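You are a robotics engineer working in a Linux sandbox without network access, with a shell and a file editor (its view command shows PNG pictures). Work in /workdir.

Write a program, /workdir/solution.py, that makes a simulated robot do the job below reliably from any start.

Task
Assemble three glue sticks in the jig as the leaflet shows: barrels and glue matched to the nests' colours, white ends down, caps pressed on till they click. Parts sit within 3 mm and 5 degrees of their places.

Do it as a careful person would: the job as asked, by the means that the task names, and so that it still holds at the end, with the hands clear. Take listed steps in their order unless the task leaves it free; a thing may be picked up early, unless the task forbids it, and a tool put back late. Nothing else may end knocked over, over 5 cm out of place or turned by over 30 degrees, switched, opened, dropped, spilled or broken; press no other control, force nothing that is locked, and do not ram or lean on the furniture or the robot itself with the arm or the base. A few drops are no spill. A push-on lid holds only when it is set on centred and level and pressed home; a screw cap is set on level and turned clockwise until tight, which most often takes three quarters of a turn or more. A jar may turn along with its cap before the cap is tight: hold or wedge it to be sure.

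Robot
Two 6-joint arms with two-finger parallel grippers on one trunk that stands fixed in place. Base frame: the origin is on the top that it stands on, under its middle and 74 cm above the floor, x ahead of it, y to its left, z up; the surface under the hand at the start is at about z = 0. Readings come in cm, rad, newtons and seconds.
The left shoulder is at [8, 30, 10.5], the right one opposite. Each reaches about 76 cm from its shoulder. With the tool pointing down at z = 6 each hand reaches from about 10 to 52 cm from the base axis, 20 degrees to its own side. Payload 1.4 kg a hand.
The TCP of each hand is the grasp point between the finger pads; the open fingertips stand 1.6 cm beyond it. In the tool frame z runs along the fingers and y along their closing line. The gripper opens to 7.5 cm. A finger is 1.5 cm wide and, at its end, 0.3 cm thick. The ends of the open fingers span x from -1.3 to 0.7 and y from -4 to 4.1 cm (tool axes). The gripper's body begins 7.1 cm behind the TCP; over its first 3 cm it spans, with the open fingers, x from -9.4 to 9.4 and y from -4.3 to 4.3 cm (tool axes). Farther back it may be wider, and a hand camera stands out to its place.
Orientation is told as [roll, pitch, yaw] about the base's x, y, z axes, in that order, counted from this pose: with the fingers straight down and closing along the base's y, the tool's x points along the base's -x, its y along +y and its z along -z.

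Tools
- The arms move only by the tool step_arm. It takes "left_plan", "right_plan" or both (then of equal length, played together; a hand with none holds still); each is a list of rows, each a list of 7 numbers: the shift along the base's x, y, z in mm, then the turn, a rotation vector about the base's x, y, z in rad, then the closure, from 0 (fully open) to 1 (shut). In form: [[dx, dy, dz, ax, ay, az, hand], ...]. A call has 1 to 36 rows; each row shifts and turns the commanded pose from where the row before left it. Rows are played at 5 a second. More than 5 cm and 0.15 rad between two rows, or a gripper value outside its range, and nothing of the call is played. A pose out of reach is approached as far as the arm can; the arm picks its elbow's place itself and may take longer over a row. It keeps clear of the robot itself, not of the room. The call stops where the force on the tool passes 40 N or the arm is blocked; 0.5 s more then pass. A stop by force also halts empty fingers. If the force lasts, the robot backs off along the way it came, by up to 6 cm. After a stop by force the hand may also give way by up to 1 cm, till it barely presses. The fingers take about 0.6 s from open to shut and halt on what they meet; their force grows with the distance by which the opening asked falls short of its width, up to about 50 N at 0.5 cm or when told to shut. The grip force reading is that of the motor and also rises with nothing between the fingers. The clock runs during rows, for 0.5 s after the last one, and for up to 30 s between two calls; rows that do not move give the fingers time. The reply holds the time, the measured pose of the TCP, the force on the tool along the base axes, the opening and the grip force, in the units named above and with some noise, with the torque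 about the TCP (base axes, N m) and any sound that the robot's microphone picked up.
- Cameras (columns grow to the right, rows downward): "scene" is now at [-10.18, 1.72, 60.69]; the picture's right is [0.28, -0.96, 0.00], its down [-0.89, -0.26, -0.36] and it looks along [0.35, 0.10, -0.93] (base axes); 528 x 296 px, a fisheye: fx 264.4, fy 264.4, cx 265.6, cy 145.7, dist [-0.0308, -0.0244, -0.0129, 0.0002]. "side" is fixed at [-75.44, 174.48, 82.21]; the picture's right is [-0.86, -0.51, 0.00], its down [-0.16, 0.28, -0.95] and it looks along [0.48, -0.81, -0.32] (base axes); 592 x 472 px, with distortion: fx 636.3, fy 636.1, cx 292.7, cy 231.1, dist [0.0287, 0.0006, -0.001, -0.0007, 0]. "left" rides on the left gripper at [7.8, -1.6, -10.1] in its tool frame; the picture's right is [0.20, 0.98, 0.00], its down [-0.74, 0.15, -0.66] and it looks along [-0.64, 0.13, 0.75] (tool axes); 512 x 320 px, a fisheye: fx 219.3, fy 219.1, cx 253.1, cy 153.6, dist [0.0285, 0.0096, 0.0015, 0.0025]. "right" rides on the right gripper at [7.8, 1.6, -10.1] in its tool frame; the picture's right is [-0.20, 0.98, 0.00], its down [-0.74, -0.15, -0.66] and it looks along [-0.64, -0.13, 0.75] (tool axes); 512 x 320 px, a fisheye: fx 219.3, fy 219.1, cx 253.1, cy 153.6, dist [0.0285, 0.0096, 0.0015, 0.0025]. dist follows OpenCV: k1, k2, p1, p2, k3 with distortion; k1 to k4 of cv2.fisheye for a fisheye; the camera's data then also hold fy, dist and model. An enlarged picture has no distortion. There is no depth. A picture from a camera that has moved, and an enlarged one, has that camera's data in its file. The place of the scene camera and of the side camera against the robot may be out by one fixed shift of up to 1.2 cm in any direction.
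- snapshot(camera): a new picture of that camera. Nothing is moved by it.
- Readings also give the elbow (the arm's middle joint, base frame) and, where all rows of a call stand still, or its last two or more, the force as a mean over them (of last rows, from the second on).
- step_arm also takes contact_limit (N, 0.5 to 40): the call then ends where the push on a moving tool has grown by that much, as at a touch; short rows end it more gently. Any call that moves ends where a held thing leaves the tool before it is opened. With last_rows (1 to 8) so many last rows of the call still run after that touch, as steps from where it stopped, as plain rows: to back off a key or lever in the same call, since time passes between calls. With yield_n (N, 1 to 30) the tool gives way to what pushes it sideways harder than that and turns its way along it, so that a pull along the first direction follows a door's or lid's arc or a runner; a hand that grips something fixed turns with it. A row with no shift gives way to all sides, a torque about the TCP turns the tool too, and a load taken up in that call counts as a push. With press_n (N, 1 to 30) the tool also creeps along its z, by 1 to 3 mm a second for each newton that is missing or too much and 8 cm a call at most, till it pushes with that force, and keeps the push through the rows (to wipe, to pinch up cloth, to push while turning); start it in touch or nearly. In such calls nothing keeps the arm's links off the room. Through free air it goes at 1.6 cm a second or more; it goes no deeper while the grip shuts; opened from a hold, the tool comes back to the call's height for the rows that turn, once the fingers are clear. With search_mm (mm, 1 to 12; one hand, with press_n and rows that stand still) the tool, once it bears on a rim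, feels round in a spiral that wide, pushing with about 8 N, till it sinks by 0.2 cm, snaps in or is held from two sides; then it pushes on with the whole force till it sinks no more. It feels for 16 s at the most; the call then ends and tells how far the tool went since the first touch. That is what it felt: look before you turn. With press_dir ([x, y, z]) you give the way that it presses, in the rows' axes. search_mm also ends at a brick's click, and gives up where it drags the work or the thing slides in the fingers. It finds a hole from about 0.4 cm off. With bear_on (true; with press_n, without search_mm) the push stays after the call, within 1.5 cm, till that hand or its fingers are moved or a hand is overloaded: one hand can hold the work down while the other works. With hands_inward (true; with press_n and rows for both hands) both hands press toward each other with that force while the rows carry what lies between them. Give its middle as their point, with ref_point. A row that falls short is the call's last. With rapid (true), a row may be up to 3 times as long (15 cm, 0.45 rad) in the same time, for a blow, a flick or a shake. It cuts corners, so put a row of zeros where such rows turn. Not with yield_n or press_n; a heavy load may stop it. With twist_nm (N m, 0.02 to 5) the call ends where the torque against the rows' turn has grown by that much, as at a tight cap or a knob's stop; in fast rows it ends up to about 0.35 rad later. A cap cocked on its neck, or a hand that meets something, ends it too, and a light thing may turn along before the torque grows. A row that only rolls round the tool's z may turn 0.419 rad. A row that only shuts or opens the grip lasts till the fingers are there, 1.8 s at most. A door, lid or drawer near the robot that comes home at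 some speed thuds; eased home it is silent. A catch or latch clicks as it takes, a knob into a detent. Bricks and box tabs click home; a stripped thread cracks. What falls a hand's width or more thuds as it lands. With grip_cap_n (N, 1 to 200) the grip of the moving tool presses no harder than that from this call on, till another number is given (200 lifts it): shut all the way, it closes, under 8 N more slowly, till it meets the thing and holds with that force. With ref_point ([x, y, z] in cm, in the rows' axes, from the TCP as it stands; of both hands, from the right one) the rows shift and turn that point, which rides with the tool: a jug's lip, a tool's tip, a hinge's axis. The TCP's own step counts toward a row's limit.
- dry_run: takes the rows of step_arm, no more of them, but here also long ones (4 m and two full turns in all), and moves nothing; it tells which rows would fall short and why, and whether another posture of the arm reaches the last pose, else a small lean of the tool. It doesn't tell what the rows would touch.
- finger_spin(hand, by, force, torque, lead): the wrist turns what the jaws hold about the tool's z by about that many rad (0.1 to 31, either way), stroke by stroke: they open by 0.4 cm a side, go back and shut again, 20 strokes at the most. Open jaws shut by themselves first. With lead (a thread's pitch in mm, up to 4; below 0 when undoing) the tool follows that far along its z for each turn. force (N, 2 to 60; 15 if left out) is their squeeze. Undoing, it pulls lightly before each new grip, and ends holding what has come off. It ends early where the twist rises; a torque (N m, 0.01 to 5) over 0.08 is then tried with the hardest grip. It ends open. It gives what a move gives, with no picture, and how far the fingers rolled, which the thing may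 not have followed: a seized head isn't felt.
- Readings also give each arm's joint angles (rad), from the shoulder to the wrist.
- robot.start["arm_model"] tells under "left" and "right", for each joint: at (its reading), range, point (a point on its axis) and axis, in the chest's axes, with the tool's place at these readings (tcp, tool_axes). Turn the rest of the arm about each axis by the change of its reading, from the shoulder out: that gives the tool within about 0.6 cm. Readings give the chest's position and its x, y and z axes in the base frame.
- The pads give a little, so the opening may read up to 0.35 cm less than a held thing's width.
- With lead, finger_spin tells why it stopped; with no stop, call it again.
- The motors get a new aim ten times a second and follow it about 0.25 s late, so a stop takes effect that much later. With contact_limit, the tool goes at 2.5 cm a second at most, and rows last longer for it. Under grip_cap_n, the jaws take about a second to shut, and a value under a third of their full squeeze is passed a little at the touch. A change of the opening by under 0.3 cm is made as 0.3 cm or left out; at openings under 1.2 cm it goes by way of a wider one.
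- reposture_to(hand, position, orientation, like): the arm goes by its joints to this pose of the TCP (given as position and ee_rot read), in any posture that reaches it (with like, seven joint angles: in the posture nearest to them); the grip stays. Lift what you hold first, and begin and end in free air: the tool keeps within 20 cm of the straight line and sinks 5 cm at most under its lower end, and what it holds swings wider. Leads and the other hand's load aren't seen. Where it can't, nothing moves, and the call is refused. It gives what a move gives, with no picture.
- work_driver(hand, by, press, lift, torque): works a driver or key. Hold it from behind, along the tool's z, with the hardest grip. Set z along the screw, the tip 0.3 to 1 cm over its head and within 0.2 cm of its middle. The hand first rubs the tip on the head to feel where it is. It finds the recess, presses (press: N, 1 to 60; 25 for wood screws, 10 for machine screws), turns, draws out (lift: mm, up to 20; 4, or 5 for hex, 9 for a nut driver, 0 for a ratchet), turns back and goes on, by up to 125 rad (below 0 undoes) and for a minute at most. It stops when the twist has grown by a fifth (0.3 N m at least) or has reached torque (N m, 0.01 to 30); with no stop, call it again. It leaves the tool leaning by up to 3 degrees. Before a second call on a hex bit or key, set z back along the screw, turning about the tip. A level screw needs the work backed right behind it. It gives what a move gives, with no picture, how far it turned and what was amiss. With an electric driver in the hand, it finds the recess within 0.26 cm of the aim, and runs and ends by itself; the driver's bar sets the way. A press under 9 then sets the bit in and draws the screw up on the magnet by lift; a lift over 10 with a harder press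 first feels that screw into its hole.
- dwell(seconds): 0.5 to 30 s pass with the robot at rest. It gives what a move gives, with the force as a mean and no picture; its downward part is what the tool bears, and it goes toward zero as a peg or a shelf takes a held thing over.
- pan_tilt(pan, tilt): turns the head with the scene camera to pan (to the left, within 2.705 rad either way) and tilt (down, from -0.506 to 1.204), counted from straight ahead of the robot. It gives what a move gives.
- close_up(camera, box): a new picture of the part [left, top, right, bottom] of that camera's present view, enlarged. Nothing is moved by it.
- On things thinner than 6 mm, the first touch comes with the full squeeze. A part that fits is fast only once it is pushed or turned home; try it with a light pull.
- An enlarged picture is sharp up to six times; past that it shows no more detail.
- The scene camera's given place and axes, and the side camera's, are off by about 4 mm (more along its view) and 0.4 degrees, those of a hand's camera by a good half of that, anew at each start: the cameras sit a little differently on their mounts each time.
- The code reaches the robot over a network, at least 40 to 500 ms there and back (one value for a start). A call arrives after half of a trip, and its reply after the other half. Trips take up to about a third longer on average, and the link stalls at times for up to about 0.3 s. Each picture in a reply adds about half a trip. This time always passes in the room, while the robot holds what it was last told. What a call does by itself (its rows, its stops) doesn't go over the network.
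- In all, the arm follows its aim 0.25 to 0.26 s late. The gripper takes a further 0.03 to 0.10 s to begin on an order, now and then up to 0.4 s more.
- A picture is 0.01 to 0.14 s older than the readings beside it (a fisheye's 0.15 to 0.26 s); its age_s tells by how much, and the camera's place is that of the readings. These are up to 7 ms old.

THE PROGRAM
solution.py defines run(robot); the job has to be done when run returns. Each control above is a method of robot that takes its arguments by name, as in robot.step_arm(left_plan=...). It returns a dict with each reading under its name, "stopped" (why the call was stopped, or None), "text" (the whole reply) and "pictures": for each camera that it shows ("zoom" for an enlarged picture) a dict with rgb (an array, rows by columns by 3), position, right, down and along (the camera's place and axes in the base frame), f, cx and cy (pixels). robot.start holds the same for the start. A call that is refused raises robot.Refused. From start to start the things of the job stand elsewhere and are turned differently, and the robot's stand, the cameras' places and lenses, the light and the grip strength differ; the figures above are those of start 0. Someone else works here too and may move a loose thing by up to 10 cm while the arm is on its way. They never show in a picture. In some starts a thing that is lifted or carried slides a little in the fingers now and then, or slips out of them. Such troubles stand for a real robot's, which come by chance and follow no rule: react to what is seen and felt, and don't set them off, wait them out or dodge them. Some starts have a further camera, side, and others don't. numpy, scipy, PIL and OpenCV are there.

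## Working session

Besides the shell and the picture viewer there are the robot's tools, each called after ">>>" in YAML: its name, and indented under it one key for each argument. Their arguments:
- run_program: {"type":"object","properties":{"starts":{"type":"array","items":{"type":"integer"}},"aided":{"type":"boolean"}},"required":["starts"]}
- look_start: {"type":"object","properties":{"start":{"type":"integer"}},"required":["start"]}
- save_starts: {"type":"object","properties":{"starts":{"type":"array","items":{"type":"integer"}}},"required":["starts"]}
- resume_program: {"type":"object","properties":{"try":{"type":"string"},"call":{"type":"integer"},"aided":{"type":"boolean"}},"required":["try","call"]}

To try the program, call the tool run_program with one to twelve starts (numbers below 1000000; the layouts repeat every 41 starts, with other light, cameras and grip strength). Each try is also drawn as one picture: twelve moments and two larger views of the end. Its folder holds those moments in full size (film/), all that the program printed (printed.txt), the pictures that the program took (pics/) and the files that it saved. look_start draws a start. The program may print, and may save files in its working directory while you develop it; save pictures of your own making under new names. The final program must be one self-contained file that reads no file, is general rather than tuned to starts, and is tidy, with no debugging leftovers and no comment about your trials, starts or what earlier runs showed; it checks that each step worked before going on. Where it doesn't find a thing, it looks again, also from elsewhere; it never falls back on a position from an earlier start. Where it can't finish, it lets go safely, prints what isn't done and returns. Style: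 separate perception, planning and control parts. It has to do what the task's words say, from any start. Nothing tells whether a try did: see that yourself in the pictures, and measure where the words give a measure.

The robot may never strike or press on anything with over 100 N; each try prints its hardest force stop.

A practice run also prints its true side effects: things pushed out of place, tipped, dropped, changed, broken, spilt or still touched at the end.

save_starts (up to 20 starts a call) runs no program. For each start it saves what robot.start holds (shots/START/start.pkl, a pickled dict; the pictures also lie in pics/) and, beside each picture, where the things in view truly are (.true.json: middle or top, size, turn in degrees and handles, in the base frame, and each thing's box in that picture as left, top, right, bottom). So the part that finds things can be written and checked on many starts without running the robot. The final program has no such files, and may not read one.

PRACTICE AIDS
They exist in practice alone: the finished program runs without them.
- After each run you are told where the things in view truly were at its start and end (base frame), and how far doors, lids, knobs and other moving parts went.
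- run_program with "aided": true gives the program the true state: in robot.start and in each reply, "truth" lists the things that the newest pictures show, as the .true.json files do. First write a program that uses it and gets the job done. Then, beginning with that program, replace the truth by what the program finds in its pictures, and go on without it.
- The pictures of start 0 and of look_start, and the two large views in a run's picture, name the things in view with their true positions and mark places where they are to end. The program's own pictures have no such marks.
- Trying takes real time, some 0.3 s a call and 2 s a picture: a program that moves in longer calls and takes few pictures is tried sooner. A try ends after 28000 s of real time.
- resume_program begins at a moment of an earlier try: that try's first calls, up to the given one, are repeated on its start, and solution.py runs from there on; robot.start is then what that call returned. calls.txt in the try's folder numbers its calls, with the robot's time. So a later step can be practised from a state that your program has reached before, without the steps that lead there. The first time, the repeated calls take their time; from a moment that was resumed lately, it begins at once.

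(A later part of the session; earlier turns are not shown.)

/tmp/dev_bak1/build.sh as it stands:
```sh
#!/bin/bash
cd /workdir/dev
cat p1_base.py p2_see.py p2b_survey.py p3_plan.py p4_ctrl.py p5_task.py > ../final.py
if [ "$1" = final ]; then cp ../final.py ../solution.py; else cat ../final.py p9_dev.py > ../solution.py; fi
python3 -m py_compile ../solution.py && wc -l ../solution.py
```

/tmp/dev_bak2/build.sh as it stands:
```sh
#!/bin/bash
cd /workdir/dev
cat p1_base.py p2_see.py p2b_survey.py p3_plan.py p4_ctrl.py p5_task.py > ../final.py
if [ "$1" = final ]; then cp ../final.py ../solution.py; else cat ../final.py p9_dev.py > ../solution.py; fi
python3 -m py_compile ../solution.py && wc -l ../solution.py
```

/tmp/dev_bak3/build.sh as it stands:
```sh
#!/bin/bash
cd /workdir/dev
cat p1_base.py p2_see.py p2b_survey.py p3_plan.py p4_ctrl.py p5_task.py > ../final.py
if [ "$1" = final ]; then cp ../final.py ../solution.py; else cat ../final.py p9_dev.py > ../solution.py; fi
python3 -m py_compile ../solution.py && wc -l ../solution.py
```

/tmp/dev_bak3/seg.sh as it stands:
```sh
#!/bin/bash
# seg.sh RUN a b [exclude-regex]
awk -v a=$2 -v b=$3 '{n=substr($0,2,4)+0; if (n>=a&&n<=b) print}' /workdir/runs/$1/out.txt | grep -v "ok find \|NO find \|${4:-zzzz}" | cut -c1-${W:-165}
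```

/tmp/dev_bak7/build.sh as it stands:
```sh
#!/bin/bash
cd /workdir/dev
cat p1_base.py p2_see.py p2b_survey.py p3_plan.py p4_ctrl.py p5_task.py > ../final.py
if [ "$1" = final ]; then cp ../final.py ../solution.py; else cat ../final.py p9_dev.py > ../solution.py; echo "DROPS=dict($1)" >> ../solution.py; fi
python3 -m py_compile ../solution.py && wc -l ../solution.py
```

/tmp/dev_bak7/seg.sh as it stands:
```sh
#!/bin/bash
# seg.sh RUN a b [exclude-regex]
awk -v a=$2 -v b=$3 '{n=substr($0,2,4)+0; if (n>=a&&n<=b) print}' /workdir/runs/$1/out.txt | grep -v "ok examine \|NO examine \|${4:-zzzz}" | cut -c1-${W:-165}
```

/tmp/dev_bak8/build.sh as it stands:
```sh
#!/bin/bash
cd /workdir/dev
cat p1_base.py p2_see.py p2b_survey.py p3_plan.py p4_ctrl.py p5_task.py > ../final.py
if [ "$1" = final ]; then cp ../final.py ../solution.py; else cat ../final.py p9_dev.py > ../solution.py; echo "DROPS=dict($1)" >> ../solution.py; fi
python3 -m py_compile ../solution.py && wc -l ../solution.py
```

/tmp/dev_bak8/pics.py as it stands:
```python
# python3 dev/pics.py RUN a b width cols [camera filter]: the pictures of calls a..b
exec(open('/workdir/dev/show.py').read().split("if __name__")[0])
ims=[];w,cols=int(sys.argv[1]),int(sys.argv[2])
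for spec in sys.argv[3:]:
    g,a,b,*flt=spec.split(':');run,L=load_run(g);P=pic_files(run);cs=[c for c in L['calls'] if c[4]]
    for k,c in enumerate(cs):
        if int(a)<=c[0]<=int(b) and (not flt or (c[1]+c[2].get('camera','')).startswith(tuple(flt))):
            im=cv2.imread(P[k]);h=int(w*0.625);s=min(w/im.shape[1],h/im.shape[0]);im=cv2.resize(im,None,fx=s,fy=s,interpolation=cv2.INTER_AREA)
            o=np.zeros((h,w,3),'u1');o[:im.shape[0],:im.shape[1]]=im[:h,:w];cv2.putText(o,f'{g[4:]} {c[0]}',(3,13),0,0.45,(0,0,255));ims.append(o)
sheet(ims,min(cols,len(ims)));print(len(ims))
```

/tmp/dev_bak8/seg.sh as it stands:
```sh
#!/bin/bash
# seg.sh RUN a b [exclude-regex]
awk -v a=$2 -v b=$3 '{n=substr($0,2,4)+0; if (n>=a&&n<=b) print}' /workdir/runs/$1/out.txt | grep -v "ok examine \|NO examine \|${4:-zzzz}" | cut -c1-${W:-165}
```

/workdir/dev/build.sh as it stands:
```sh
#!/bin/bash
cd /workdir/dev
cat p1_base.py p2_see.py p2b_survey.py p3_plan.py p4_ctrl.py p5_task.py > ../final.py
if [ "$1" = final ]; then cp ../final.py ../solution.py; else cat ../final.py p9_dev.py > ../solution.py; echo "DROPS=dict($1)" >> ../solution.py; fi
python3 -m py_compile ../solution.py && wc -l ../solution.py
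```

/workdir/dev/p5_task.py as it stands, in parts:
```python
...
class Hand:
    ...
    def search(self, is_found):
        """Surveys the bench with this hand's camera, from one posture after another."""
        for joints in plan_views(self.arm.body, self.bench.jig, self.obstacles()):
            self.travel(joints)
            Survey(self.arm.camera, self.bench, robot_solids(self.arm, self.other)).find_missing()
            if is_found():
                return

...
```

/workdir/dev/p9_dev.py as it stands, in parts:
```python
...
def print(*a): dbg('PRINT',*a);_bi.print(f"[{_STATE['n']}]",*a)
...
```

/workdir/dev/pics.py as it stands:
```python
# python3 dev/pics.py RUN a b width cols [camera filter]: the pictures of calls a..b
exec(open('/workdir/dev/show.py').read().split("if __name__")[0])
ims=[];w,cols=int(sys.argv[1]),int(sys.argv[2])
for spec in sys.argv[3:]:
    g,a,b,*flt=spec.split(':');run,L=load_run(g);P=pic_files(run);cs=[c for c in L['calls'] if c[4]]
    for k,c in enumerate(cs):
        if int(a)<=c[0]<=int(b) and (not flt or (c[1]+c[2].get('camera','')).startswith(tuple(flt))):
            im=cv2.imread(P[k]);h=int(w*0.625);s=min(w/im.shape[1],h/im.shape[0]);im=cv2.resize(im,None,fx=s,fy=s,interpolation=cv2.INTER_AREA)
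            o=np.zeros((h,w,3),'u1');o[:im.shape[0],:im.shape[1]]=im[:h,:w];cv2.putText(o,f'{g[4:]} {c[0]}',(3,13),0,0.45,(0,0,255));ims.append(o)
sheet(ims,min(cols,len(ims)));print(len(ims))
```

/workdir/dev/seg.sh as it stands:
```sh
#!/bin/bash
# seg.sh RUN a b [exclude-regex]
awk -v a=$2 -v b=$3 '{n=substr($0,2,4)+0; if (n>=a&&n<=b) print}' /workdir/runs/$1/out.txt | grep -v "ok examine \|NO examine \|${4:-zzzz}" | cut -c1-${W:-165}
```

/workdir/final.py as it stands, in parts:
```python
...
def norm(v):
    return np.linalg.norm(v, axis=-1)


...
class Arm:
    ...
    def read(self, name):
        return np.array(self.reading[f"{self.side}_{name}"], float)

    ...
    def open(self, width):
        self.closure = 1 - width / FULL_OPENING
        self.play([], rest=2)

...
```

```bash
cd /workdir && timeout 500 python3 dev/t_hand.py 028_start154:340:cap: 028_start159:498:cap: 2>&1 | grep -v synthetic | cut -c1-220; dev/build.sh "cap=2"
```

```text
028_start154:340:cap: [([34.2, 3.6, 1.5], 180, -67.0), ([34.4, -21.8, 1.9], 0, -96.0), ([33.8, -27.7, 1.9], 0, -96.0)]
  hidden by [26, 29] eye [-10.4   -5.76  62.15]
  rough [array([ 34.4 , -28.8 ,   2.05]), array([ 35.2 , -22.4 ,   2.05]), array([ 36.  , -29.6 ,   1.75]), array([ 36.  , -23.2 ,   1.75]), array([36.8 , 58.4 ,  2.05]), array([ 22.4 , -72.8 ,   2.05]), array([ 23.2 , -
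  -> 0.5 (array([ 23.75, -73.88,   2.46]), array([-0.14,  0.02,  0.99]))
028_start159:498:cap: [([34.3, 11.0, 1.8], 90, 97.0), ([37.2, -28.9, 1.9], 0, -89.0), ([37.3, -34.9, 1.9], 0, -89.0)]
  hidden by [] eye [-10.4    5.77  61.69]
  rough [array([ 36.8 , -29.6 ,   2.05]), array([ 36.8 , -35.2 ,   2.05]), array([33.6 , 10.4 ,  2.05]), array([ 37.6 , -36.  ,   1.75]), array([ 37.6 , -30.4 ,   1.75]), array([ 34.4 , -56.8 ,   2.05]), array([34.4 , 10
  -> 1.36 (array([ 37.11, -29.71,   1.77]), array([ 0., -0.,  1.]))
2225 ../solution.py
```

>>> run_program:
  starts: [154,159,162,163,164,165,166,167,168,169]
  aided: true

```text
start 154: the program ran to its end; ended at 1218 s after 679 calls; force stops 0; side effects: none; picture: runs/029_start154/film.png
truly, at the start (base frame, cm): yellow stick barrel middle [28.9, 32.5, 2.6], turned -90.0 degrees; yellow glue core middle [19.9, -11.4, 4.8], turned -87.0 degrees; purple stick barrel middle [28.9, 45.5, 2.6], turned -90.0 degrees; purple glue core middle [20.2, -17.4, 4.8], turned -87.0 degrees; blue stick barrel middle [28.9, 39.0, 2.6], turned -90.0 degrees; blue glue core middle [19.6, -5.4, 4.8], turned -87.0 degrees; jumbo stick cap middle [34.9, -15.8, 1.9], turned -96.0 degrees; jumbo stick cap middle [34.4, -21.8, 1.9], turned -96.0 degrees; jumbo stick cap middle [33.8, -27.7, 1.9], turned -96.0 degrees; stick cap tray middle [34.4, -21.8, 0.6], turned -96.0 degrees; leaflet middle [54.6, 8.5, 13.3], turned -83.0 degrees; glue core tray middle [19.9, -11.4, 0.6], turned -87.0 degrees
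truly, at the end (base frame, cm): yellow stick barrel middle [28.0, 17.5, 6.4], turned -120.0 degrees; yellow glue core middle [28.0, 17.5, 7.8], turned -47.0 degrees; purple stick barrel middle [28.0, 10.0, 6.4], turned -145.0 degrees; purple glue core middle [28.0, 10.0, 7.8], turned -114.0 degrees; blue stick barrel middle [28.0, 2.5, 6.4], turned -146.0 degrees; blue glue core middle [28.0, 2.5, 7.8], turned -55.0 degrees; jumbo stick cap middle [28.0, 17.5, 11.5], turned -171.0 degrees; jumbo stick cap middle [28.0, 10.0, 11.5], turned 76.0 degrees; jumbo stick cap middle [28.0, 2.5, 11.5], turned 5.0 degrees
[360] Setback: the cap cannot be brought there with this grip
[386] Setback: the right arm was stopped on its way: dropped on purpose
[453] Setback: the left arm was stopped on its way: dropped on purpose
[481] Setback: the place for the cap is not seen
[548] Setback: the cap has not snapped on
[602] Setback: the cap is turned otherwise than it seemed
[651] Setback: the cap has not snapped on
[679] All three glue sticks are assembled.

start 159: the program ran to its end; ended at 1044 s after 570 calls; force stops 0; side effects: none; picture: runs/029_start159/film.png
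truly, at the start (base frame, cm): yellow stick barrel middle [28.9, 22.5, 2.6], turned -90.0 degrees; yellow glue core middle [21.1, -26.0, 4.8], turned -71.0 degrees; purple stick barrel middle [28.9, 35.5, 2.6], turned -90.0 degrees; purple glue core middle [23.1, -31.6, 4.8], turned -71.0 degrees; blue stick barrel middle [28.9, 29.0, 2.6], turned -90.0 degrees; blue glue core middle [19.2, -20.3, 4.8], turned -71.0 degrees; jumbo stick cap middle [37.0, -22.9, 1.9], turned -89.0 degrees; jumbo stick cap middle [37.2, -28.9, 1.9], turned -89.0 degrees; jumbo stick cap middle [37.3, -34.9, 1.9], turned -89.0 degrees; stick cap tray middle [37.2, -28.9, 0.6], turned -89.0 degrees; glue core tray middle [21.1, -26.0, 0.6], turned -71.0 degrees; leaflet middle [55.3, -10.0, 13.3], turned -95.0 degrees
truly, at the end (base frame, cm): yellow stick barrel middle [28.0, 7.5, 6.4], turned -121.0 degrees; yellow glue core middle [28.0, 7.6, 7.8], turned -40.0 degrees; purple stick barrel middle [28.0, 0.1, 6.4], turned 61.0 degrees; purple glue core middle [28.0, 0.0, 7.8], turned 50.0 degrees; blue stick barrel middle [28.0, -7.5, 6.4], turned -150.0 degrees; blue glue core middle [28.0, -7.5, 7.8], turned -61.0 degrees; jumbo stick cap middle [28.0, 7.5, 11.5], turned -22.0 degrees; jumbo stick cap middle [28.0, -7.5, 11.5], turned -88.0 degrees; jumbo stick cap middle [28.0, 0.1, 11.5], turned -35.0 degrees
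[71] Setback: the fingers do not get hold of the purple barrel
[164] Setback: the purple barrel is not where it was
[355] Setback: the right arm was stopped on its way: dropped on purpose
[408] Setback: the right arm was stopped on its way: dropped on purpose
[570] All three glue sticks are assembled.

start 162: the program ran to its end; ended at 2229 s after 960 calls; force stops 0; side effects: none; picture: runs/029_start162/film.png
truly, at the start (base frame, cm): yellow stick barrel middle [28.9, 2.5, 2.6], turned -90.0 degrees; yellow glue core middle [18.4, -47.5, 4.8], turned -70.0 degrees; purple stick barrel middle [28.9, 15.5, 2.6], turned -90.0 degrees; purple glue core middle [20.5, -53.2, 4.8], turned -70.0 degrees; blue stick barrel middle [28.9, 9.0, 2.6], turned -90.0 degrees; blue glue core middle [16.4, -41.9, 4.8], turned -70.0 degrees; jumbo stick cap middle [40.3, -42.7, 1.9], turned -103.0 degrees; jumbo stick cap middle [38.9, -48.6, 1.9], turned -103.0 degrees; jumbo stick cap middle [37.5, -54.4, 1.9], turned -103.0 degrees; glue core tray middle [18.4, -47.5, 0.6], turned -70.0 degrees; stick cap tray middle [38.9, -48.6, 0.6], turned -103.0 degrees; leaflet middle [51.8, -10.5, 13.3], turned -109.0 degrees
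truly, at the end (base frame, cm): yellow stick barrel middle [28.0, -12.5, 6.4], turned -150.0 degrees; yellow glue core middle [28.0, -12.5, 7.8], turned 49.0 degrees; purple stick barrel middle [28.1, -20.0, 6.4], turned -147.0 degrees; purple glue core middle [28.0, -20.0, 7.8], turned 17.0 degrees; blue stick barrel middle [28.0, -27.5, 6.4], turned -150.0 degrees; blue glue core middle [28.0, -27.5, 7.8], turned 19.0 degrees; jumbo stick cap middle [28.1, -20.0, 11.5], turned 145.0 degrees; jumbo stick cap middle [20.2, 18.3, 1.7], turned 174.0 degrees; jumbo stick cap middle [28.0, -27.5, 11.5], turned -33.0 degrees
[319] Setback: the right arm was stopped on its way: dropped on purpose
[380] Setback: the right arm was stopped on its way: dropped on purpose
[427] Setback: the cap is not where it was
[453] Setback: the cap is not where it was
[466] Setback: the cap is not where it was
[479] Setback: the cap is not where it was
[492] Setback: the cap is not where it was
[571] Setback: the cap is turned otherwise than it seemed
[735] Setback: no cap is found for the yellow stick
[829] Setback: no cap is found for the yellow stick
[851] Setback: the left arm finds no free way
[853] Setback: the left arm finds no free way
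[855] Setback: the left arm finds no free way
[857] Setback: the left arm finds no free way
[861] Setback: the cap is not where it was
[958] Setback: no cap is found for the yellow stick
[960] Not done: the cap of the yellow stick.

start 163: the program ran to its end; ended at 1143 s after 615 calls; force stops 0; side effects: none; picture: runs/029_start163/film.png
truly, at the start (base frame, cm): yellow stick barrel middle [28.9, 32.5, 2.6], turned -90.0 degrees; yellow glue core middle [15.2, -5.6, 4.8], turned -117.0 degrees; purple stick barrel middle [28.9, 45.5, 2.6], turned -90.0 degrees; purple glue core middle [12.5, -11.0, 4.8], turned -117.0 degrees; blue stick barrel middle [28.9, 39.0, 2.6], turned -90.0 degrees; blue glue core middle [17.9, -0.2, 4.8], turned -117.0 degrees; jumbo stick cap middle [32.0, -16.9, 1.9], turned -73.0 degrees; jumbo stick cap middle [33.8, -22.7, 1.9], turned -73.0 degrees; jumbo stick cap middle [35.5, -28.4, 1.9], turned -73.0 degrees; leaflet middle [49.5, 14.8, 13.3], turned -90.0 degrees; stick cap tray middle [33.8, -22.7, 0.6], turned -73.0 degrees; glue core tray middle [15.2, -5.6, 0.6], turned -117.0 degrees
truly, at the end (base frame, cm): yellow stick barrel middle [28.0, 17.6, 6.4], turned -88.0 degrees; yellow glue core middle [28.0, 17.6, 7.8], turned -67.0 degrees; purple stick barrel middle [27.9, 10.0, 6.4], turned -91.0 degrees; purple glue core middle [27.9, 10.0, 7.8], turned -102.0 degrees; blue stick barrel middle [28.0, 2.5, 6.4], turned -1.0 degrees; blue glue core middle [28.0, 2.5, 7.8], turned -75.0 degrees; jumbo stick cap middle [28.0, 2.5, 11.5], turned -83.0 degrees; jumbo stick cap middle [28.0, 17.6, 11.5], turned -16.0 degrees; jumbo stick cap middle [27.9, 10.0, 11.5], turned -152.0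 degrees
[93] Setback: the fingers do not get hold of the purple barrel
[379] Setback: the right arm was stopped on its way: dropped on purpose
[439] Setback: the right arm was stopped on its way: dropped on purpose
[448] Setback: the cap is turned otherwise than it seemed
[589] Setback: the cap has not snapped on
[615] All three glue sticks are assembled.

start 164: the program ran to its end; ended at 957 s after 519 calls; force stops 0; side effects: none; picture: runs/029_start164/film.png
truly, at the start (base frame, cm): yellow stick barrel middle [28.9, 22.5, 2.6], turned -90.0 degrees; yellow glue core middle [19.0, -25.0, 4.8], turned -98.0 degrees; purple stick barrel middle [28.9, 35.5, 2.6], turned -90.0 degrees; purple glue core middle [18.1, -31.0, 4.8], turned -98.0 degrees; blue stick barrel middle [28.9, 29.0, 2.6], turned -90.0 degrees; blue glue core middle [19.8, -19.1, 4.8], turned -98.0 degrees; jumbo stick cap middle [37.9, -28.7, 1.9], turned -121.0 degrees; jumbo stick cap middle [34.9, -33.9, 1.9], turned -121.0 degrees; jumbo stick cap middle [31.8, -39.0, 1.9], turned -121.0 degrees; stick cap tray middle [34.9, -33.9, 0.6], turned -121.0 degrees; glue core tray middle [19.0, -25.0, 0.6], turned -98.0 degrees; leaflet middle [55.0, 1.7, 13.3], turned -86.0 degrees
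truly, at the end (base frame, cm): yellow stick barrel middle [27.9, 7.5, 6.4], turned -148.0 degrees; yellow glue core middle [27.9, 7.5, 7.8], turned -48.0 degrees; purple stick barrel middle [28.0, -0.1, 6.4], turned -145.0 degrees; purple glue core middle [28.1, -0.1, 7.8], turned -39.0 degrees; blue stick barrel middle [28.0, -7.5, 6.4], turned -149.0 degrees; blue glue core middle [28.0, -7.5, 7.8], turned -86.0 degrees; jumbo stick cap middle [28.0, -0.1, 11.5], turned -53.0 degrees; jumbo stick cap middle [28.0, -7.5, 11.5], turned -73.0 degrees; jumbo stick cap middle [27.9, 7.5, 11.5], turned 124.0 degrees
[291] Setback: the right arm was stopped on its way: dropped on purpose
[357] Setback: the right arm was stopped on its way: dropped on purpose
[490] Setback: the cap has not snapped on
[519] All three glue sticks are assembled.

start 165: the program ran to its end; ended at 4995 s after 1689 calls; force stops 0; side effects: none; picture: runs/029_start165/film.png
truly, at the start (base frame, cm): yellow stick barrel middle [28.9, 2.5, 2.6], turned -90.0 degrees; yellow glue core middle [11.7, -46.8, 4.8], turned -113.0 degrees; purple stick barrel middle [28.9, 15.5, 2.6], turned -90.0 degrees; purple glue core middle [9.4, -52.3, 4.8], turned -113.0 degrees; blue stick barrel middle [28.9, 9.0, 2.6], turned -90.0 degrees; blue glue core middle [14.0, -41.3, 4.8], turned -113.0 degrees; jumbo stick cap middle [44.3, -44.0, 1.9], turned -116.0 degrees; jumbo stick cap middle [41.7, -49.5, 1.9], turned -116.0 degrees; jumbo stick cap middle [39.1, -54.9, 1.9], turned -116.0 degrees; glue core tray middle [11.7, -46.8, 0.6], turned -113.0 degrees; stick cap tray middle [41.7, -49.5, 0.6], turned -116.0 degrees
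truly, at the end (base frame, cm): yellow stick barrel middle [28.0, -12.5, 6.4], turned -146.0 degrees; yellow glue core middle [28.0, -12.6, 7.8], turned -30.0 degrees; purple stick barrel middle [28.0, -20.0, 6.4], turned -151.0 degrees; purple glue core middle [9.4, -52.3, 4.8], turned -113.0 degrees; blue stick barrel middle [28.0, -27.5, 6.4], turned -148.0 degrees; blue glue core middle [28.0, -27.5, 7.8], turned 7.0 degrees; jumbo stick cap middle [28.0, -12.5, 11.5], turned -55.0 degrees; jumbo stick cap middle [72.9, -39.3, 1.8], turned -14.0 degrees; jumbo stick cap middle [47.2, -37.5, 1.8], turned 93.0 degrees
[211] Setback: the purple core is not where it was
[221] Setback: the yellow core is not where it was
[232] Setback: the purple core is not where it was
[251] Setback: the yellow core is not where it was
[260] Setback: the purple core is not where it was
[319] Setback: the purple core is not where it was
[329] Setback: the purple core is not where it was
[347] Setback: the purple core is not where it was
[365] Setback: the purple core is not where it was
[384] Setback: the cap is not where it was
[393] Setback: the cap is not where it was
[404] Setback: the cap is not where it was
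[421] Setback: the right arm was stopped on its way: dropped on purpose
[532] Setback: the right arm was stopped on its way: dropped on purpose
[565] Setback: the cap is not where it was
[724] Setback: no hand can bring the cap to the jig
[759] Setback: the purple core is not where it was
[795] Setback: the purple core is not where it was
[837] Setback: the purple core is not where it was
[874] Setback: the purple core is not where it was
[909] Setback: the purple core is not where it was
[948] Setback: the purple core is not where it was
[1098] Setback: no core is found for the purple stick
[1247] Setback: no cap is found for the blue stick
[1387] Setback: no hand can bring the cap to the jig
[1687] Setback: no cap is found for the blue stick
[1689] Not done: the core of the purple stick, the cap of the purple stick, the cap of the blue stick.

start 166: the program ran to its end; ended at 2108 s after 1038 calls; force stops 0; side effects: none; picture: runs/029_start166/film.png
truly, at the start (base frame, cm): yellow stick barrel middle [28.9, 17.5, 2.6], turned -90.0 degrees; yellow glue core middle [21.8, -29.6, 4.8], turned -73.0 degrees; purple stick barrel middle [28.9, 30.5, 2.6], turned -90.0 degrees; purple glue core middle [23.6, -35.3, 4.8], turned -73.0 degrees; blue stick barrel middle [28.9, 24.0, 2.6], turned -90.0 degrees; blue glue core middle [20.0, -23.8, 4.8], turned -73.0 degrees; jumbo stick cap middle [48.6, -28.2, 1.9], turned -120.0 degrees; jumbo stick cap middle [45.7, -33.4, 1.9], turned -120.0 degrees; jumbo stick cap middle [42.7, -38.6, 1.9], turned -120.0 degrees; stick cap tray middle [45.7, -33.4, 0.6], turned -120.0 degrees; glue core tray middle [21.8, -29.6, 0.6], turned -73.0 degrees; leaflet middle [45.8, 1.0, 13.3], turned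 -90.0 degrees
truly, at the end (base frame, cm): yellow stick barrel middle [28.0, 2.6, 6.4], turned -141.0 degrees; yellow glue core middle [28.0, 2.5, 7.8], turned 16.0 degrees; purple stick barrel middle [27.9, -5.0, 6.4], turned -150.0 degrees; purple glue core middle [27.9, -4.9, 7.8], turned 44.0 degrees; blue stick barrel middle [28.0, -12.4, 6.4], turned -148.0 degrees; blue glue core middle [28.0, -12.5, 7.8], turned -70.0 degrees; jumbo stick cap middle [89.0, -39.5, 1.5], turned -139.0 degrees; jumbo stick cap middle [28.0, -12.4, 11.5], turned -100.0 degrees; jumbo stick cap middle [27.9, -5.0, 11.5], turned -10.0 degrees
[345] Setback: the right arm was stopped on its way: dropped on purpose
[422] Setback: the right arm was stopped on its way: dropped on purpose
[633] Setback: no cap is found for the yellow stick
[724] Setback: no cap is found for the yellow stick
[765] Setback: the cap is not where it was
[857] Setback: no cap is found for the yellow stick
[946] Setback: no cap is found for the yellow stick
[1036] Setback: no cap is found for the yellow stick
[1038] Not done: the cap of the yellow stick.

start 167: the program ran to its end; ended at 1449 s after 687 calls; force stops 0; side effects: none; picture: runs/029_start167/film.png
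truly, at the start (base frame, cm): yellow stick barrel middle [28.9, 42.5, 2.6], turned -90.0 degrees; yellow glue core middle [14.4, -4.8, 4.8], turned -115.0 degrees; purple stick barrel middle [28.9, 55.5, 2.6], turned -90.0 degrees; purple glue core middle [11.9, -10.2, 4.8], turned -115.0 degrees; blue stick barrel middle [28.9, 49.0, 2.6], turned -90.0 degrees; blue glue core middle [17.0, 0.7, 4.8], turned -115.0 degrees; jumbo stick cap middle [33.0, -1.3, 1.9], turned -100.0 degrees; jumbo stick cap middle [31.9, -7.2, 1.9], turned -100.0 degrees; jumbo stick cap middle [30.9, -13.1, 1.9], turned -100.0 degrees; leaflet middle [54.8, 22.0, 13.3], turned -87.0 degrees; stick cap tray middle [31.9, -7.2, 0.6], turned -100.0 degrees; glue core tray middle [14.4, -4.8, 0.6], turned -115.0 degrees
truly, at the end (base frame, cm): yellow stick barrel middle [28.1, 27.5, 6.4], turned -125.0 degrees; yellow glue core middle [28.1, 27.5, 7.8], turned -52.0 degrees; purple stick barrel middle [28.0, 20.0, 6.4], turned -151.0 degrees; purple glue core middle [28.0, 19.9, 7.8], turned -35.0 degrees; blue stick barrel middle [28.0, 12.6, 6.4], turned -94.0 degrees; blue glue core middle [28.0, 12.6, 7.8], turned -50.0 degrees; jumbo stick cap middle [28.0, 12.6, 11.5], turned -91.0 degrees; jumbo stick cap middle [28.1, 27.5, 11.5], turned 132.0 degrees; jumbo stick cap middle [28.0, 20.0, 11.5], turned -88.0 degrees
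[300] Setback: the left arm was stopped on its way: dropped on purpose
[366] Setback: the left arm was stopped on its way: dropped on purpose
[470] Setback: the cap is not seen in the fingers
[547] Setback: the cap has not snapped on
[600] Setback: the place for the cap is not seen
[687] All three glue sticks are assembled.

start 168: the program ran to its end; ended at 1107 s after 601 calls; force stops 0; side effects: none; picture: runs/029_start168/film.png
truly, at the start (base frame, cm): yellow stick barrel middle [28.9, 2.5, 2.6], turned -90.0 degrees; yellow glue core middle [17.3, -52.2, 4.8], turned -72.0 degrees; purple stick barrel middle [28.9, 15.5, 2.6], turned -90.0 degrees; purple glue core middle [19.1, -58.0, 4.8], turned -72.0 degrees; blue stick barrel middle [28.9, 9.0, 2.6], turned -90.0 degrees; blue glue core middle [15.5, -46.5, 4.8], turned -72.0 degrees; jumbo stick cap middle [31.1, -44.8, 1.9], turned -69.0 degrees; jumbo stick cap middle [33.2, -50.4, 1.9], turned -69.0 degrees; jumbo stick cap middle [35.4, -56.0, 1.9], turned -69.0 degrees; glue core tray middle [17.3, -52.2, 0.6], turned -72.0 degrees; stick cap tray middle [33.2, -50.4, 0.6], turned -69.0 degrees
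truly, at the end (base frame, cm): yellow stick barrel middle [27.9, -12.5, 6.4], turned -154.0 degrees; yellow glue core middle [27.9, -12.5, 7.8], turned 42.0 degrees; purple stick barrel middle [28.0, -20.0, 6.4], turned -151.0 degrees; purple glue core middle [28.0, -20.0, 7.8], turned 34.0 degrees; blue stick barrel middle [28.0, -27.5, 6.4], turned -161.0 degrees; blue glue core middle [27.9, -27.5, 7.8], turned 25.0 degrees; jumbo stick cap middle [27.9, -12.5, 11.5], turned -53.0 degrees; jumbo stick cap middle [28.0, -27.5, 11.5], turned -39.0 degrees; jumbo stick cap middle [28.0, -20.0, 11.5], turned -11.0 degrees
[334] Setback: the right arm was stopped on its way: dropped on purpose
[397] Setback: the right arm was stopped on its way: dropped on purpose
[408] Setback: the cap is turned otherwise than it seemed
[489] Setback: the cap has not snapped on
[561] Setback: the cap has not snapped on
[601] All three glue sticks are assembled.

start 169: the program ran to its end; ended at 2196 s after 849 calls; force stops 0; side effects: none; picture: runs/029_start169/film.png
truly, at the start (base frame, cm): yellow stick barrel middle [28.9, 22.5, 2.6], turned -90.0 degrees; yellow glue core middle [25.9, -28.7, 4.8], turned -92.0 degrees; purple stick barrel middle [28.9, 35.5, 2.6], turned -90.0 degrees; purple glue core middle [25.7, -34.7, 4.8], turned -92.0 degrees; blue stick barrel middle [28.9, 29.0, 2.6], turned -90.0 degrees; blue glue core middle [26.1, -22.7, 4.8], turned -92.0 degrees; jumbo stick cap middle [45.0, -17.5, 1.9], turned -91.0 degrees; jumbo stick cap middle [44.9, -23.5, 1.9], turned -91.0 degrees; jumbo stick cap middle [44.8, -29.5, 1.9], turned -91.0 degrees; stick cap tray middle [44.9, -23.5, 0.6], turned -91.0 degrees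; leaflet middle [49.2, 11.7, 13.3], turned -87.0 degrees; glue core tray middle [25.9, -28.7, 0.6], turned -92.0 degrees
truly, at the end (base frame, cm): yellow stick barrel middle [28.0, 7.5, 6.4], turned -145.0 degrees; yellow glue core middle [28.0, 7.6, 7.8], turned -13.0 degrees; purple stick barrel middle [27.9, 0.0, 6.4], turned -146.0 degrees; purple glue core middle [28.0, 0.0, 7.8], turned -92.0 degrees; blue stick barrel middle [28.0, -7.5, 6.4], turned -152.0 degrees; blue glue core middle [28.0, -7.6, 7.8], turned -86.0 degrees; jumbo stick cap middle [33.2, 0.0, 1.8], turned 3.0 degrees; jumbo stick cap middle [28.0, -7.5, 11.5], turned -1.0 degrees; jumbo stick cap middle [28.0, 0.0, 11.5], turned 156.0 degrees
[348] Setback: the right arm was stopped on its way: dropped on purpose
[403] Setback: the right arm was stopped on its way: dropped on purpose
[587] Setback: the cap is turned otherwise than it seemed
[591] Setback: no hand can bring the cap to the jig
[643] Setback: no hand can bring the cap to the jig
[697] Setback: the cap is not where it was
[750] Setback: no hand can bring the cap to the jig
[793] Setback: the cap is not where it was
[847] Setback: no hand can bring the cap to the jig
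[849] Not done: the cap of the yellow stick.
```

```bash
cd /workdir && dev/build.sh final && grep -n "find_jig\|calibrate" runs/029_start165/out.txt | cut -c1-210 | head -14; grep "sight c\|sight barrel" runs/029_start165/out.txt | cut -c1-175 | head -44
```

```text
2122 ../solution.py
1:[   5    11]   ok find_jig jig  like 1.00 sup 0.89 n 534 d [-0.63  0.3   0.95] 0.2deg
2:[   5    11] find_jig (True, array([ 27.  , -20.07,  -0.  ]), np.float64(-0.0089), ('yellow', 'purple', 'blue'), array([0.97, 1.01, 1.03]), array([ 0.  ,  0.  , -0.95]))
27:[  16    89]   ok calibrate jig  like 1.00 sup 0.94 n 536 d [-0.43 -2.19  1.53] 3.7deg
28:[  18    92]   ok calibrate jig  like 1.00 sup 0.96 n 471 d [ 0.16  0.28 -0.11] 0.4deg
29:[  20    95]   ok calibrate jig  like 1.00 sup 0.95 n 537 d [0.06 0.07 0.03] 0.1deg
30:[  20    95] calibrate (array([0.47, 0.51, 0.68, 2.3 , 0.58, 0.18]), array([0.87, 1.03, 1.14]))
31:[  23   104]   ok calibrate jig  like 1.00 sup 0.90 n 506 d [2.17 3.25 1.44] 6.2deg
32:[  25   108]   ok calibrate jig  like 1.00 sup 0.91 n 526 d [-0.1  -0.03 -0.17] 0.4deg
33:[  25   108] calibrate (array([-1.76,  0.91,  0.55,  3.84,  0.46,  1.35]), array([0.97, 0.99, 1.05]))
[  30   121]   ok sight barrel blue like 0.95 sup 0.90 n 180 d [-0.95  0.04 -0.03] 1.4deg centre [27.22  8.89  2.61] tilt 91.4 true [28.9, 9.0, 2.6] 91
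[  32   123]   ok sight barrel blue like 0.94 sup 0.88 n 176 d [ 0.04 -0.02  0.04] 0.1deg centre [27.26  8.88  2.63] tilt 91.5 true [28.9, 9.0, 2.6] 91
[  80   190]   ok sight barrel purple like 0.70 sup 0.71 n 161 d [-1.   -0.02  0.01] 1.5deg centre [27.25 15.35  2.6 ] tilt 91.2 true [28.9, 15.5, 2.6] 91
[  82   192]   ok sight barrel purple like 0.74 sup 0.68 n 156 d [-0.03  0.    0.02] 0.0deg centre [27.21 15.35  2.62] tilt 91.2 true [28.9, 15.5, 2.6] 91
[ 128   262]   ok sight barrel yellow like 0.78 sup 0.70 n 159 d [-0.87  0.04 -0.  ] 1.3deg centre [27.26  2.39  2.59] tilt 91.1 true [28.9, 2.5, 2.6] 91
[ 130   265]   ok sight barrel yellow like 0.71 sup 0.67 n 153 d [ 0.   -0.02  0.02] 0.1deg centre [27.26  2.37  2.6 ] tilt 91.1 true [28.9, 2.5, 2.6] 91
[ 169   322]   ok sight core blue like 1.00 sup 0.96 n 159 d [-2.05 -1.3   0.42] 0.9deg centre [ 10.98 -42.74   4.87] tilt 0.6 true [14.0, -41.3, 4.8] 0
[ 171   324]   ok sight core blue like 1.00 sup 0.98 n 170 d [-0.06  0.04  0.02] 0.2deg centre [ 10.92 -42.69   4.9 ] tilt 0.7 true [14.0, -41.3, 4.8] 0
[ 211   384]   NO sight core purple like 0.23 sup 0.17 n 31 d [ 0.16 -1.32 -0.13] 3.1deg centre [  9.19 -56.95   1.49] tilt 88.4 true [9.4, -52.3, 4.8] 0
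[ 211   384]   NO sight core purple like 0.26 sup 0.11 n 16 d [-0.07  0.   -0.02] 5.3deg centre [  9.54 -55.43   1.54] tilt 89.3 true [9.4, -52.3, 4.8] 0
[ 211   384]   NO sight core purple like 0.20 sup 0.13 n 22 d [0.11 0.1  0.29] 4.1deg centre [  9.16 -55.46   2.62] tilt 107.8 true [9.4, -52.3, 4.8] 0
[ 211   384]   NO sight core purple like 0.26 sup 0.07 n 11 d [0.07 0.19 0.17] 3.3deg centre [  9.12 -55.48   2.6 ] tilt 77.9 true [9.4, -52.3, 4.8] 0
[ 221   435]   NO sight core yellow like 0.22 sup 0.09 n 16 d [-1.29  0.12  0.12] 3.5deg centre [ 10.6  -49.3    2.61] tilt 105.1 true [11.7, -46.8, 4.8] 0
[ 221   435]   NO sight core yellow like 0.18 sup 0.09 n 16 d [ 0.13 -0.31 -0.03] 1.3deg centre [ 11.73 -49.86   2.43] tilt 105.5 true [11.7, -46.8, 4.8] 0
[ 221   435]   NO sight core yellow like 0.23 sup 0.05 n 9 d [1.56 0.32 0.23] 16.0deg centre [ 12.03 -49.45   3.75] tilt 120.4 true [11.7, -46.8, 4.8] 0
[ 221   435]   NO sight core yellow like 0.22 sup 0.06 n 9 d [-0.25 -0.   -0.34] 4.9deg centre [ 11.7  -49.41   3.48] tilt 87.6 true [11.7, -46.8, 4.8] 0
[ 232   466]   NO sight core purple like 0.26 sup 0.14 n 25 d [ 0.35 -0.2  -0.05] 4.0deg centre [  9.55 -56.65   2.46] tilt 98.4 true [9.4, -52.3, 4.8] 0
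[ 232   466]   NO sight core purple like 0.25 sup 0.13 n 24 d [ 0.18 -0.14 -0.61] 7.6deg centre [  9.39 -56.63   2.34] tilt 92.6 true [9.4, -52.3, 4.8] 0
[ 232   466]   NO sight core purple like 0.19 sup 0.13 n 23 d [ 0.34 -0.18  0.24] 5.7deg centre [  9.48 -56.5    3.51] tilt 117.3 true [9.4, -52.3, 4.8] 0
[ 232   466]   NO sight core purple like 0.24 sup 0.11 n 20 d [ 0.16 -0.09  0.26] 5.7deg centre [  9.32 -56.56   3.52] tilt 88.3 true [9.4, -52.3, 4.8] 0
[ 251   520]   NO sight core yellow like 0.57 sup 0.15 n 26 d [-2.11  0.4  -0.04] 0.6deg centre [  8.8  -47.34   4.3 ] tilt 9.4 true [11.7, -46.8, 4.8] 0
[ 251   520]   NO sight core yellow like 0.35 sup 0.16 n 28 d [-0.58  0.55 -0.07] 8.2deg centre [ 10.35 -47.78   4.32] tilt 3.6 true [11.7, -46.8, 4.8] 0
[ 260   542]   ok sight core purple like 0.55 sup 0.66 n 104 d [-3.35 -1.93  0.72] 1.4deg centre [  5.69 -53.87   5.35] tilt 1.1 true [9.4, -52.3, 4.8] 0
[ 270   569]   ok sight core yellow like 0.97 sup 0.93 n 161 d [-1.63 -1.7   0.9 ] 2.4deg centre [  9.07 -48.52   5.34] tilt 2.3 true [11.7, -46.8, 4.8] 0
[ 273   572]   ok sight core yellow like 0.99 sup 0.95 n 166 d [-0.03 -0.04 -0.02] 0.1deg centre [  9.04 -48.55   5.32] tilt 2.5 true [11.7, -46.8, 4.8] 0
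[ 319   638]   NO sight core purple like 0.13 sup 0.14 n 25 d [-2.73 -0.1  -0.09] 1.6deg centre [  6.94 -56.61   2.55] tilt 71.6 true [9.4, -52.3, 4.8] 0
[ 319   638]   NO sight core purple like -0.08 sup 0.03 n 5 d [ 0.02 -0.02  0.04] 1.4deg centre [  9.51 -56.56   2.61] tilt 72.5 true [9.4, -52.3, 4.8] 0
[ 319   638]   NO sight core purple like -0.05 sup 0.04 n 7 d [ 0.11  0.04 -0.07] 1.2deg centre [  9.62 -56.53   3.74] tilt 84.8 true [9.4, -52.3, 4.8] 0
[ 319   638]   NO sight core purple like 0.24 sup 0.09 n 14 d [-1.64  0.62 -0.97] 18.7deg centre [  9.04 -56.37   3.54] tilt 44.1 true [9.4, -52.3, 4.8] 0
[ 329   668]   NO sight core purple like 0.00 sup 0.05 n 8 d [-0.08  0.35 -0.01] 1.0deg centre [ 10.04 -58.16   2.26] tilt 86.2 true [9.4, -52.3, 4.8] 0
[ 329   668]   NO sight core purple like 0.00 sup 0.03 n 6 d [0.09 0.05 0.05] 2.4deg centre [ 10.1  -58.5    2.32] tilt 86.2 true [9.4, -52.3, 4.8] 0
[ 329   668]   NO sight core purple like 0.00 sup 0.02 n 4 d [0.21 0.12 0.09] 2.9deg centre [ 10.18 -58.45   3.46] tilt 100.5 true [9.4, -52.3, 4.8] 0
[ 329   668]   NO sight core purple like 0.00 sup 0.01 n 2 d [-0.01  0.01 -0.03] 0.6deg centre [ 10.18 -58.5    3.43] tilt 70.6 true [9.4, -52.3, 4.8] 0
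[ 347   717]   ok sight core purple like 1.00 sup 0.90 n 157 d [-2.72 -2.39  0.78] 2.7deg centre [  6.34 -54.19   5.43] tilt 2.3 true [9.4, -52.3, 4.8] 0
[ 365   766]   ok sight core purple like 0.99 sup 0.95 n 165 d [-3.54 -1.4   0.47] 0.8deg centre [  5.42 -53.32   5.12] tilt 0.5 true [9.4, -52.3, 4.8] 0
[ 384   823]   ok sight cap None like 0.83 sup 0.70 n 69 d [-2.46 -2.33 -0.2 ] 0.2deg centre [ 41.73 -46.32   1.49] tilt 0.2 true [41.7, -49.5, 1.9] 0
[ 393   846]   ok sight cap None like 0.87 sup 0.61 n 60 d [-1.96 -2.3  -0.13] 0.5deg centre [ 35.88 -57.31   1.52] tilt 0.3 true [39.1, -54.9, 1.9] 0
[ 404   881]   ok sight cap None like 0.79 sup 0.68 n 67 d [-2.58 -2.56 -0.26] 0.5deg centre [ 38.91 -51.93   1.47] tilt 0.4 true [39.1, -54.9, 1.9] 0
[ 413   904]   ok sight cap None like 0.63 sup 0.55 n 54 d [-0.72 -1.61 -0.13] 0.8deg centre [ 39.74 -51.2    1.56] tilt 0.4 true [41.7, -49.5, 1.9] 0
[ 415   907]   ok sight cap None like 0.76 sup 0.73 n 72 d [-0.1  -0.05 -0.04] 1.1deg centre [ 39.64 -51.23   1.52] tilt 1.5 true [41.7, -49.5, 1.9] 0
[ 451  1057]   ok sight cap None like 0.82 sup 0.76 n 74 d [-0.57 -1.27 -0.37] 0.5deg centre [ 40.81 -45.78   1.29] tilt 0.5 true [42.9, -43.7, 1.9] 0
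[ 453  1059]   ok sight cap None like 0.79 sup 0.71 n 70 d [-0.01 -0.01  0.09] 0.3deg centre [ 40.8  -45.79   1.38] tilt 0.5 true [42.9, -43.7, 1.9] 0
[ 523  1243]   ok sight cap None like 0.60 sup 0.54 n 53 d [-0.59 -0.88 -0.1 ] 1.6deg centre [ 36.88 -56.49   1.61] tilt 1.4 true [39.1, -54.9, 1.9] 0
[ 526  1247]   ok sight cap None like 0.63 sup 0.58 n 57 d [-0.01  0.04 -0.03] 0.5deg centre [ 36.86 -56.44   1.58] tilt 1.8 true [39.1, -54.9, 1.9] 0
```

```bash
cd /workdir && cat > dev/t_disc.py <<'E'
# discrepancy between head and hand at the first sighting of a part, per start
import glob,re,sys,numpy as np
rows=[]
for f in sorted(sum((glob.glob(f'/workdir/runs/{g}_start*/out.txt') for g in sys.argv[1:]),[])):
    L=open(f).read().split('\n');views=[];n=0;ds=[];side=None;fresh=False;jig=None
    for l in L:
        if '] find_jig' in l: jig=np.array(re.search(r'array\(\[(.*?)\]',l).group(1).split(','),float)
        if 'ok calibrate' in l: n+=1
        if '] calibrate (' in l: views.append(n);n=0
        m=re.search(r'choose_transfer .* (left|right) cost',l)
        if m: side=m.group(1);fresh=True
        m=re.search(r'(ok|NO) sight .* d \[(.*?)\] .*centre \[(.*?)\] tilt .* true \[(.*?)\]',l)
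        if m and fresh:
            fresh=False
            if m.group(1)=='ok':
                d=np.array(m.group(2).split(),float);c=np.array(m.group(3).split(),float);t=np.array(m.group(4).split(','),float)
                ds.append((side,np.linalg.norm(d),np.linalg.norm((c-t-[jig[0]-28,jig[1]-2.5*round(jig[1]/2.5),0]))))
    if ds: rows.append((f.split('/')[-2],views,round(jig[1]/5)*5,*[round(max([d[1] for d in ds if d[0]==s] or [0]),1) for s in('left','right')],*[round(max([d[2] for d in ds if d[0]==s] or [0]),1) for s in('left','right')]))
print(len(rows),'starts; views',{str(v):sum(r[1]==v for r in rows) for v in map(list,{tuple(r[1]) for r in rows})})
for i,name in ((3,'left d'),(4,'right d'),(5,'left err'),(6,'right err')): print(name,np.percentile([r[i] for r in rows],[25,50,75,90,97,100]).round(1))
for r in sorted(rows,key=lambda r:-max(r[3:5]))[:14]: print(*r)
E
python3 dev/t_disc.py 018 019 020 021 022 023 024 025 026 027 028 029
```

```text
64 starts; views {'[3, 2]': 3, '[3, 3]': 61}
left d [0.8 1.  1.2 1.3 1.7 2.1]
right d [0.6 1.  1.3 1.6 1.9 4. ]
left err [0.7 0.8 1.  1.3 1.5 2. ]
right err [0.6 0.9 1.1 1.4 1.6 3.4]
029_start165 [3, 2] -20 1.0 4.0 0.7 3.4
028_start158 [3, 3] -20 0.8 2.2 0.7 1.2
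028_start156 [3, 3] 20 2.1 0.6 1.4 0.4
024_start129 [3, 3] 10 0.8 1.9 0.6 1.1
024_start123 [3, 3] 0 0.5 1.8 0.9 1.5
029_start159 [3, 3] 0 1.8 0.3 1.2 0.4
023_start123 [3, 3] 0 0.5 1.7 0.5 1.4
024_start124 [3, 3] -20 1.7 0.9 1.6 1.0
026_start138 [3, 3] 0 0.8 1.7 0.4 1.4
021_start3 [3, 3] 20 0.9 1.6 0.8 1.0
022_start103 [3, 3] -20 1.6 1.1 1.5 0.9
029_start164 [3, 3] 0 0.6 1.6 0.5 1.5
023_start124 [3, 3] -20 1.5 1.2 1.4 1.2
028_start152 [3, 3] -20 0.8 1.5 0.8 0.7
```

```bash
cd /workdir && grep "find_mouth\|take right\|seen_in_seat core" runs/029_start165/out.txt | cut -c1-165 | sed -n '13,26p'; python3 - <<'E'
import pickle,numpy as np
np.set_printoptions(precision=2,suppress=True,linewidth=200)
L=pickle.load(open('/workdir/runs/029_start165/log.pkl','rb'))
for n in (22,24,168,259,269,346,383):
    c=[c for c in L['calls'] if c[0]<=n and 'right_joint angles' in c[3]][-1]
    print(n,np.array(c[3]['right_joint angles']),np.array(c[3]['right_position']),np.array(c[3]['right_ee_rot']))
E
```

```text
[ 179   340]   ok find_mouth barrel blue like 0.79 sup 0.74 n 140 d [ 0.08 -0.56 -0.1 ] 0.1deg centre [ 27.   -28.13   6.3 ] tilt 0.1 true [28.0, -27.5, 6.4] 0
[ 185   348]   ok find_mouth barrel blue like 0.76 sup 0.76 n 130 d [-0.01 -0.09 -0.  ] 0.1deg centre [ 26.98 -28.21   6.3 ] tilt 0.1 true [28.0, -27.5, 6.4] 0
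[ 194   357]   ok find_mouth barrel blue like 0.74 sup 0.72 n 118 d [-0.02 -0.   -0.01] 0.1deg centre [ 26.95 -28.2    6.29] tilt 0.1 true [28.0, -27.5, 6.4] 0
[ 204   369]   ok seen_in_seat core blue like 0.33 sup 0.67 n 63 d [-0.02 -0.17 -0.08] 1.0deg centre [ 26.95 -28.28   7.61] tilt 1.0 true [28.0, -27.5, 7.8] 0
[ 207   374]   ok seen_in_seat core blue like 0.51 sup 0.98 n 49 d [-0.04 -0.03 -0.06] 0.4deg centre [ 26.89 -27.62   7.74] tilt 0.4 true [28.0, -27.5, 7.8] 0
[ 215   393]   NO seen_in_seat core purple like 0.43 sup 0.42 n 21 d [ 0.02  0.06 -0.03] 0.2deg centre [ 27.04 -20.     7.77] tilt 0.2 true [9.4, -52.3, 4.8] 0
[ 225   444]   NO seen_in_seat core yellow like 0.47 sup 0.56 n 29 d [ 0.01  0.02 -0.  ] 0.2deg centre [ 27.09 -12.54   7.8 ] tilt 0.2 true [11.7, -46.8, 4.8] 0
[ 236   476]   NO seen_in_seat core purple like 0.43 sup 0.46 n 23 d [ 0.02  0.05 -0.03] 0.3deg centre [ 27.04 -20.     7.77] tilt 0.3 true [9.4, -52.3, 4.8] 0
[ 255   528]   NO seen_in_seat core yellow like 0.47 sup 0.56 n 29 d [ 0.    0.02 -0.  ] 0.3deg centre [ 27.09 -12.54   7.8 ] tilt 0.3 true [11.7, -46.8, 4.8] 0
[ 264   550]   NO seen_in_seat core purple like 0.42 sup 0.43 n 22 d [ 0.02  0.05 -0.03] 0.2deg centre [ 27.04 -20.     7.77] tilt 0.2 true [9.4, -52.3, 4.8] 0
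[ 279   581] take right yellow core cost 0.2 w 2.26 gamma 30 in_tool [2.97 0.11 5.02]
[ 282   590]   ok find_mouth barrel yellow like 0.82 sup 0.72 n 145 d [0.39 0.22 0.28] 0.1deg centre [ 27.44 -12.35   6.68] tilt 0.1 true [28.0, -12.5, 6.4] 0
[ 291   600]   ok find_mouth barrel yellow like 0.75 sup 0.75 n 135 d [ 0.1  -0.13  0.01] 0.2deg centre [ 27.51 -12.47   6.68] tilt 0.2 true [28.0, -12.5, 6.4] 0
[ 295   605]   ok find_mouth barrel yellow like 0.71 sup 0.75 n 128 d [-0.    0.   -0.04] 0.2deg centre [ 27.47 -12.45   6.65] tilt 0.2 true [28.0, -12.5, 6.4] 0
22 [ 0.7  -0.54  0.    2.02  1.33  1.71  0.38] [ 18.93 -19.94  17.34] [ 0.   -0.36  0.3 ]
24 [ 0.29 -0.46  0.    1.99  1.32  1.38 -0.58] [ 23.06 -24.1   17.05] [-0.01 -0.35  0.9 ]
168 [-0.98 -0.62  0.    2.23  1.22  1.74  0.68] [ 14.61 -42.81  12.8 ] [ 0.07 -0.34 -1.69]
259 [-1.31 -0.52  0.    2.22  0.86  1.78  0.39] [ 10.41 -53.44  14.07] [ 0.07 -0.62 -1.78]
269 [-1.51 -0.58  0.    2.24  1.12  1.09 -1.05] [ 11.43 -48.72  13.29] [-0.11 -0.58 -0.33]
346 [-1.56 -0.46  0.    2.19  0.93  1.19 -0.75] [  9.71 -53.72  13.61] [-0.09 -0.6  -0.68]
383 [-0.29  0.4   0.    1.48  0.91  1.83  0.79] [ 46.69 -43.38   9.23] [ 0.08 -0.43 -1.14]
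```

```bash
cd /workdir && W=185 dev/seg.sh 029_start165 5 16 "zzz" | grep "core\|survey" | sed 's/true.*//' | head -12; grep "survey leaflet" runs/029_start165/out.txt | sed -n '1p;5,12p' | sed 's/leaflet.*spots//; s/[a-z]* barrel \[[^]]*\]; //g; s/; cap.*//' | cut -c1-200; python3 dev/pics.py 440 3 029_start165:6:13
```

```text
[  14    11] survey leaflet [ 41.58 -14.51  -0.09] spots 43 yellow barrel [28.1  2.4  2.7]; purple barrel [28.3 15.5  2.7]; blue barrel [28.2  8.9  2.7]; yellow core [ 11.7 -49.5   2.5]
[  14    11] survey  43 yellow core [ 11.7 -49.5   2.5]; purple core [  9.2 -55.6   1.5]; blue core [ 13.  -41.4   4.5]
[ 166   313] survey  42 yellow core [ 11.7 -49.5   2.5]; purple core [  9.2 -55.6   1.5]; blue core [ 13.  -41.4   4.5]
[ 208   374] survey  42 yellow core [ 11.7 -49.5   2.5]; purple core [  9.2 -55.6   1.5]
[ 218   393] survey  42 yellow core [ 11.7 -49.5   2.5]
[ 229   444] survey  42 cap [ 40.5 -49.6   1.7]
[ 239   476] survey  42 cap [ 40.5 -49.6   1.7]
[ 245   496] survey  42 cap [ 37.8 -55.    1.7]; yellow core [ 10.9 -47.7   4.3]; purple core [  8.9 -52.    4.6]
[ 257   528] survey  42 cap [ 37.8 -55.    1.7]; purple core [  8.9 -52.    4.6]
[ 267   550] survey  42 cap [ 37.8 -55.    1.7]
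8
```

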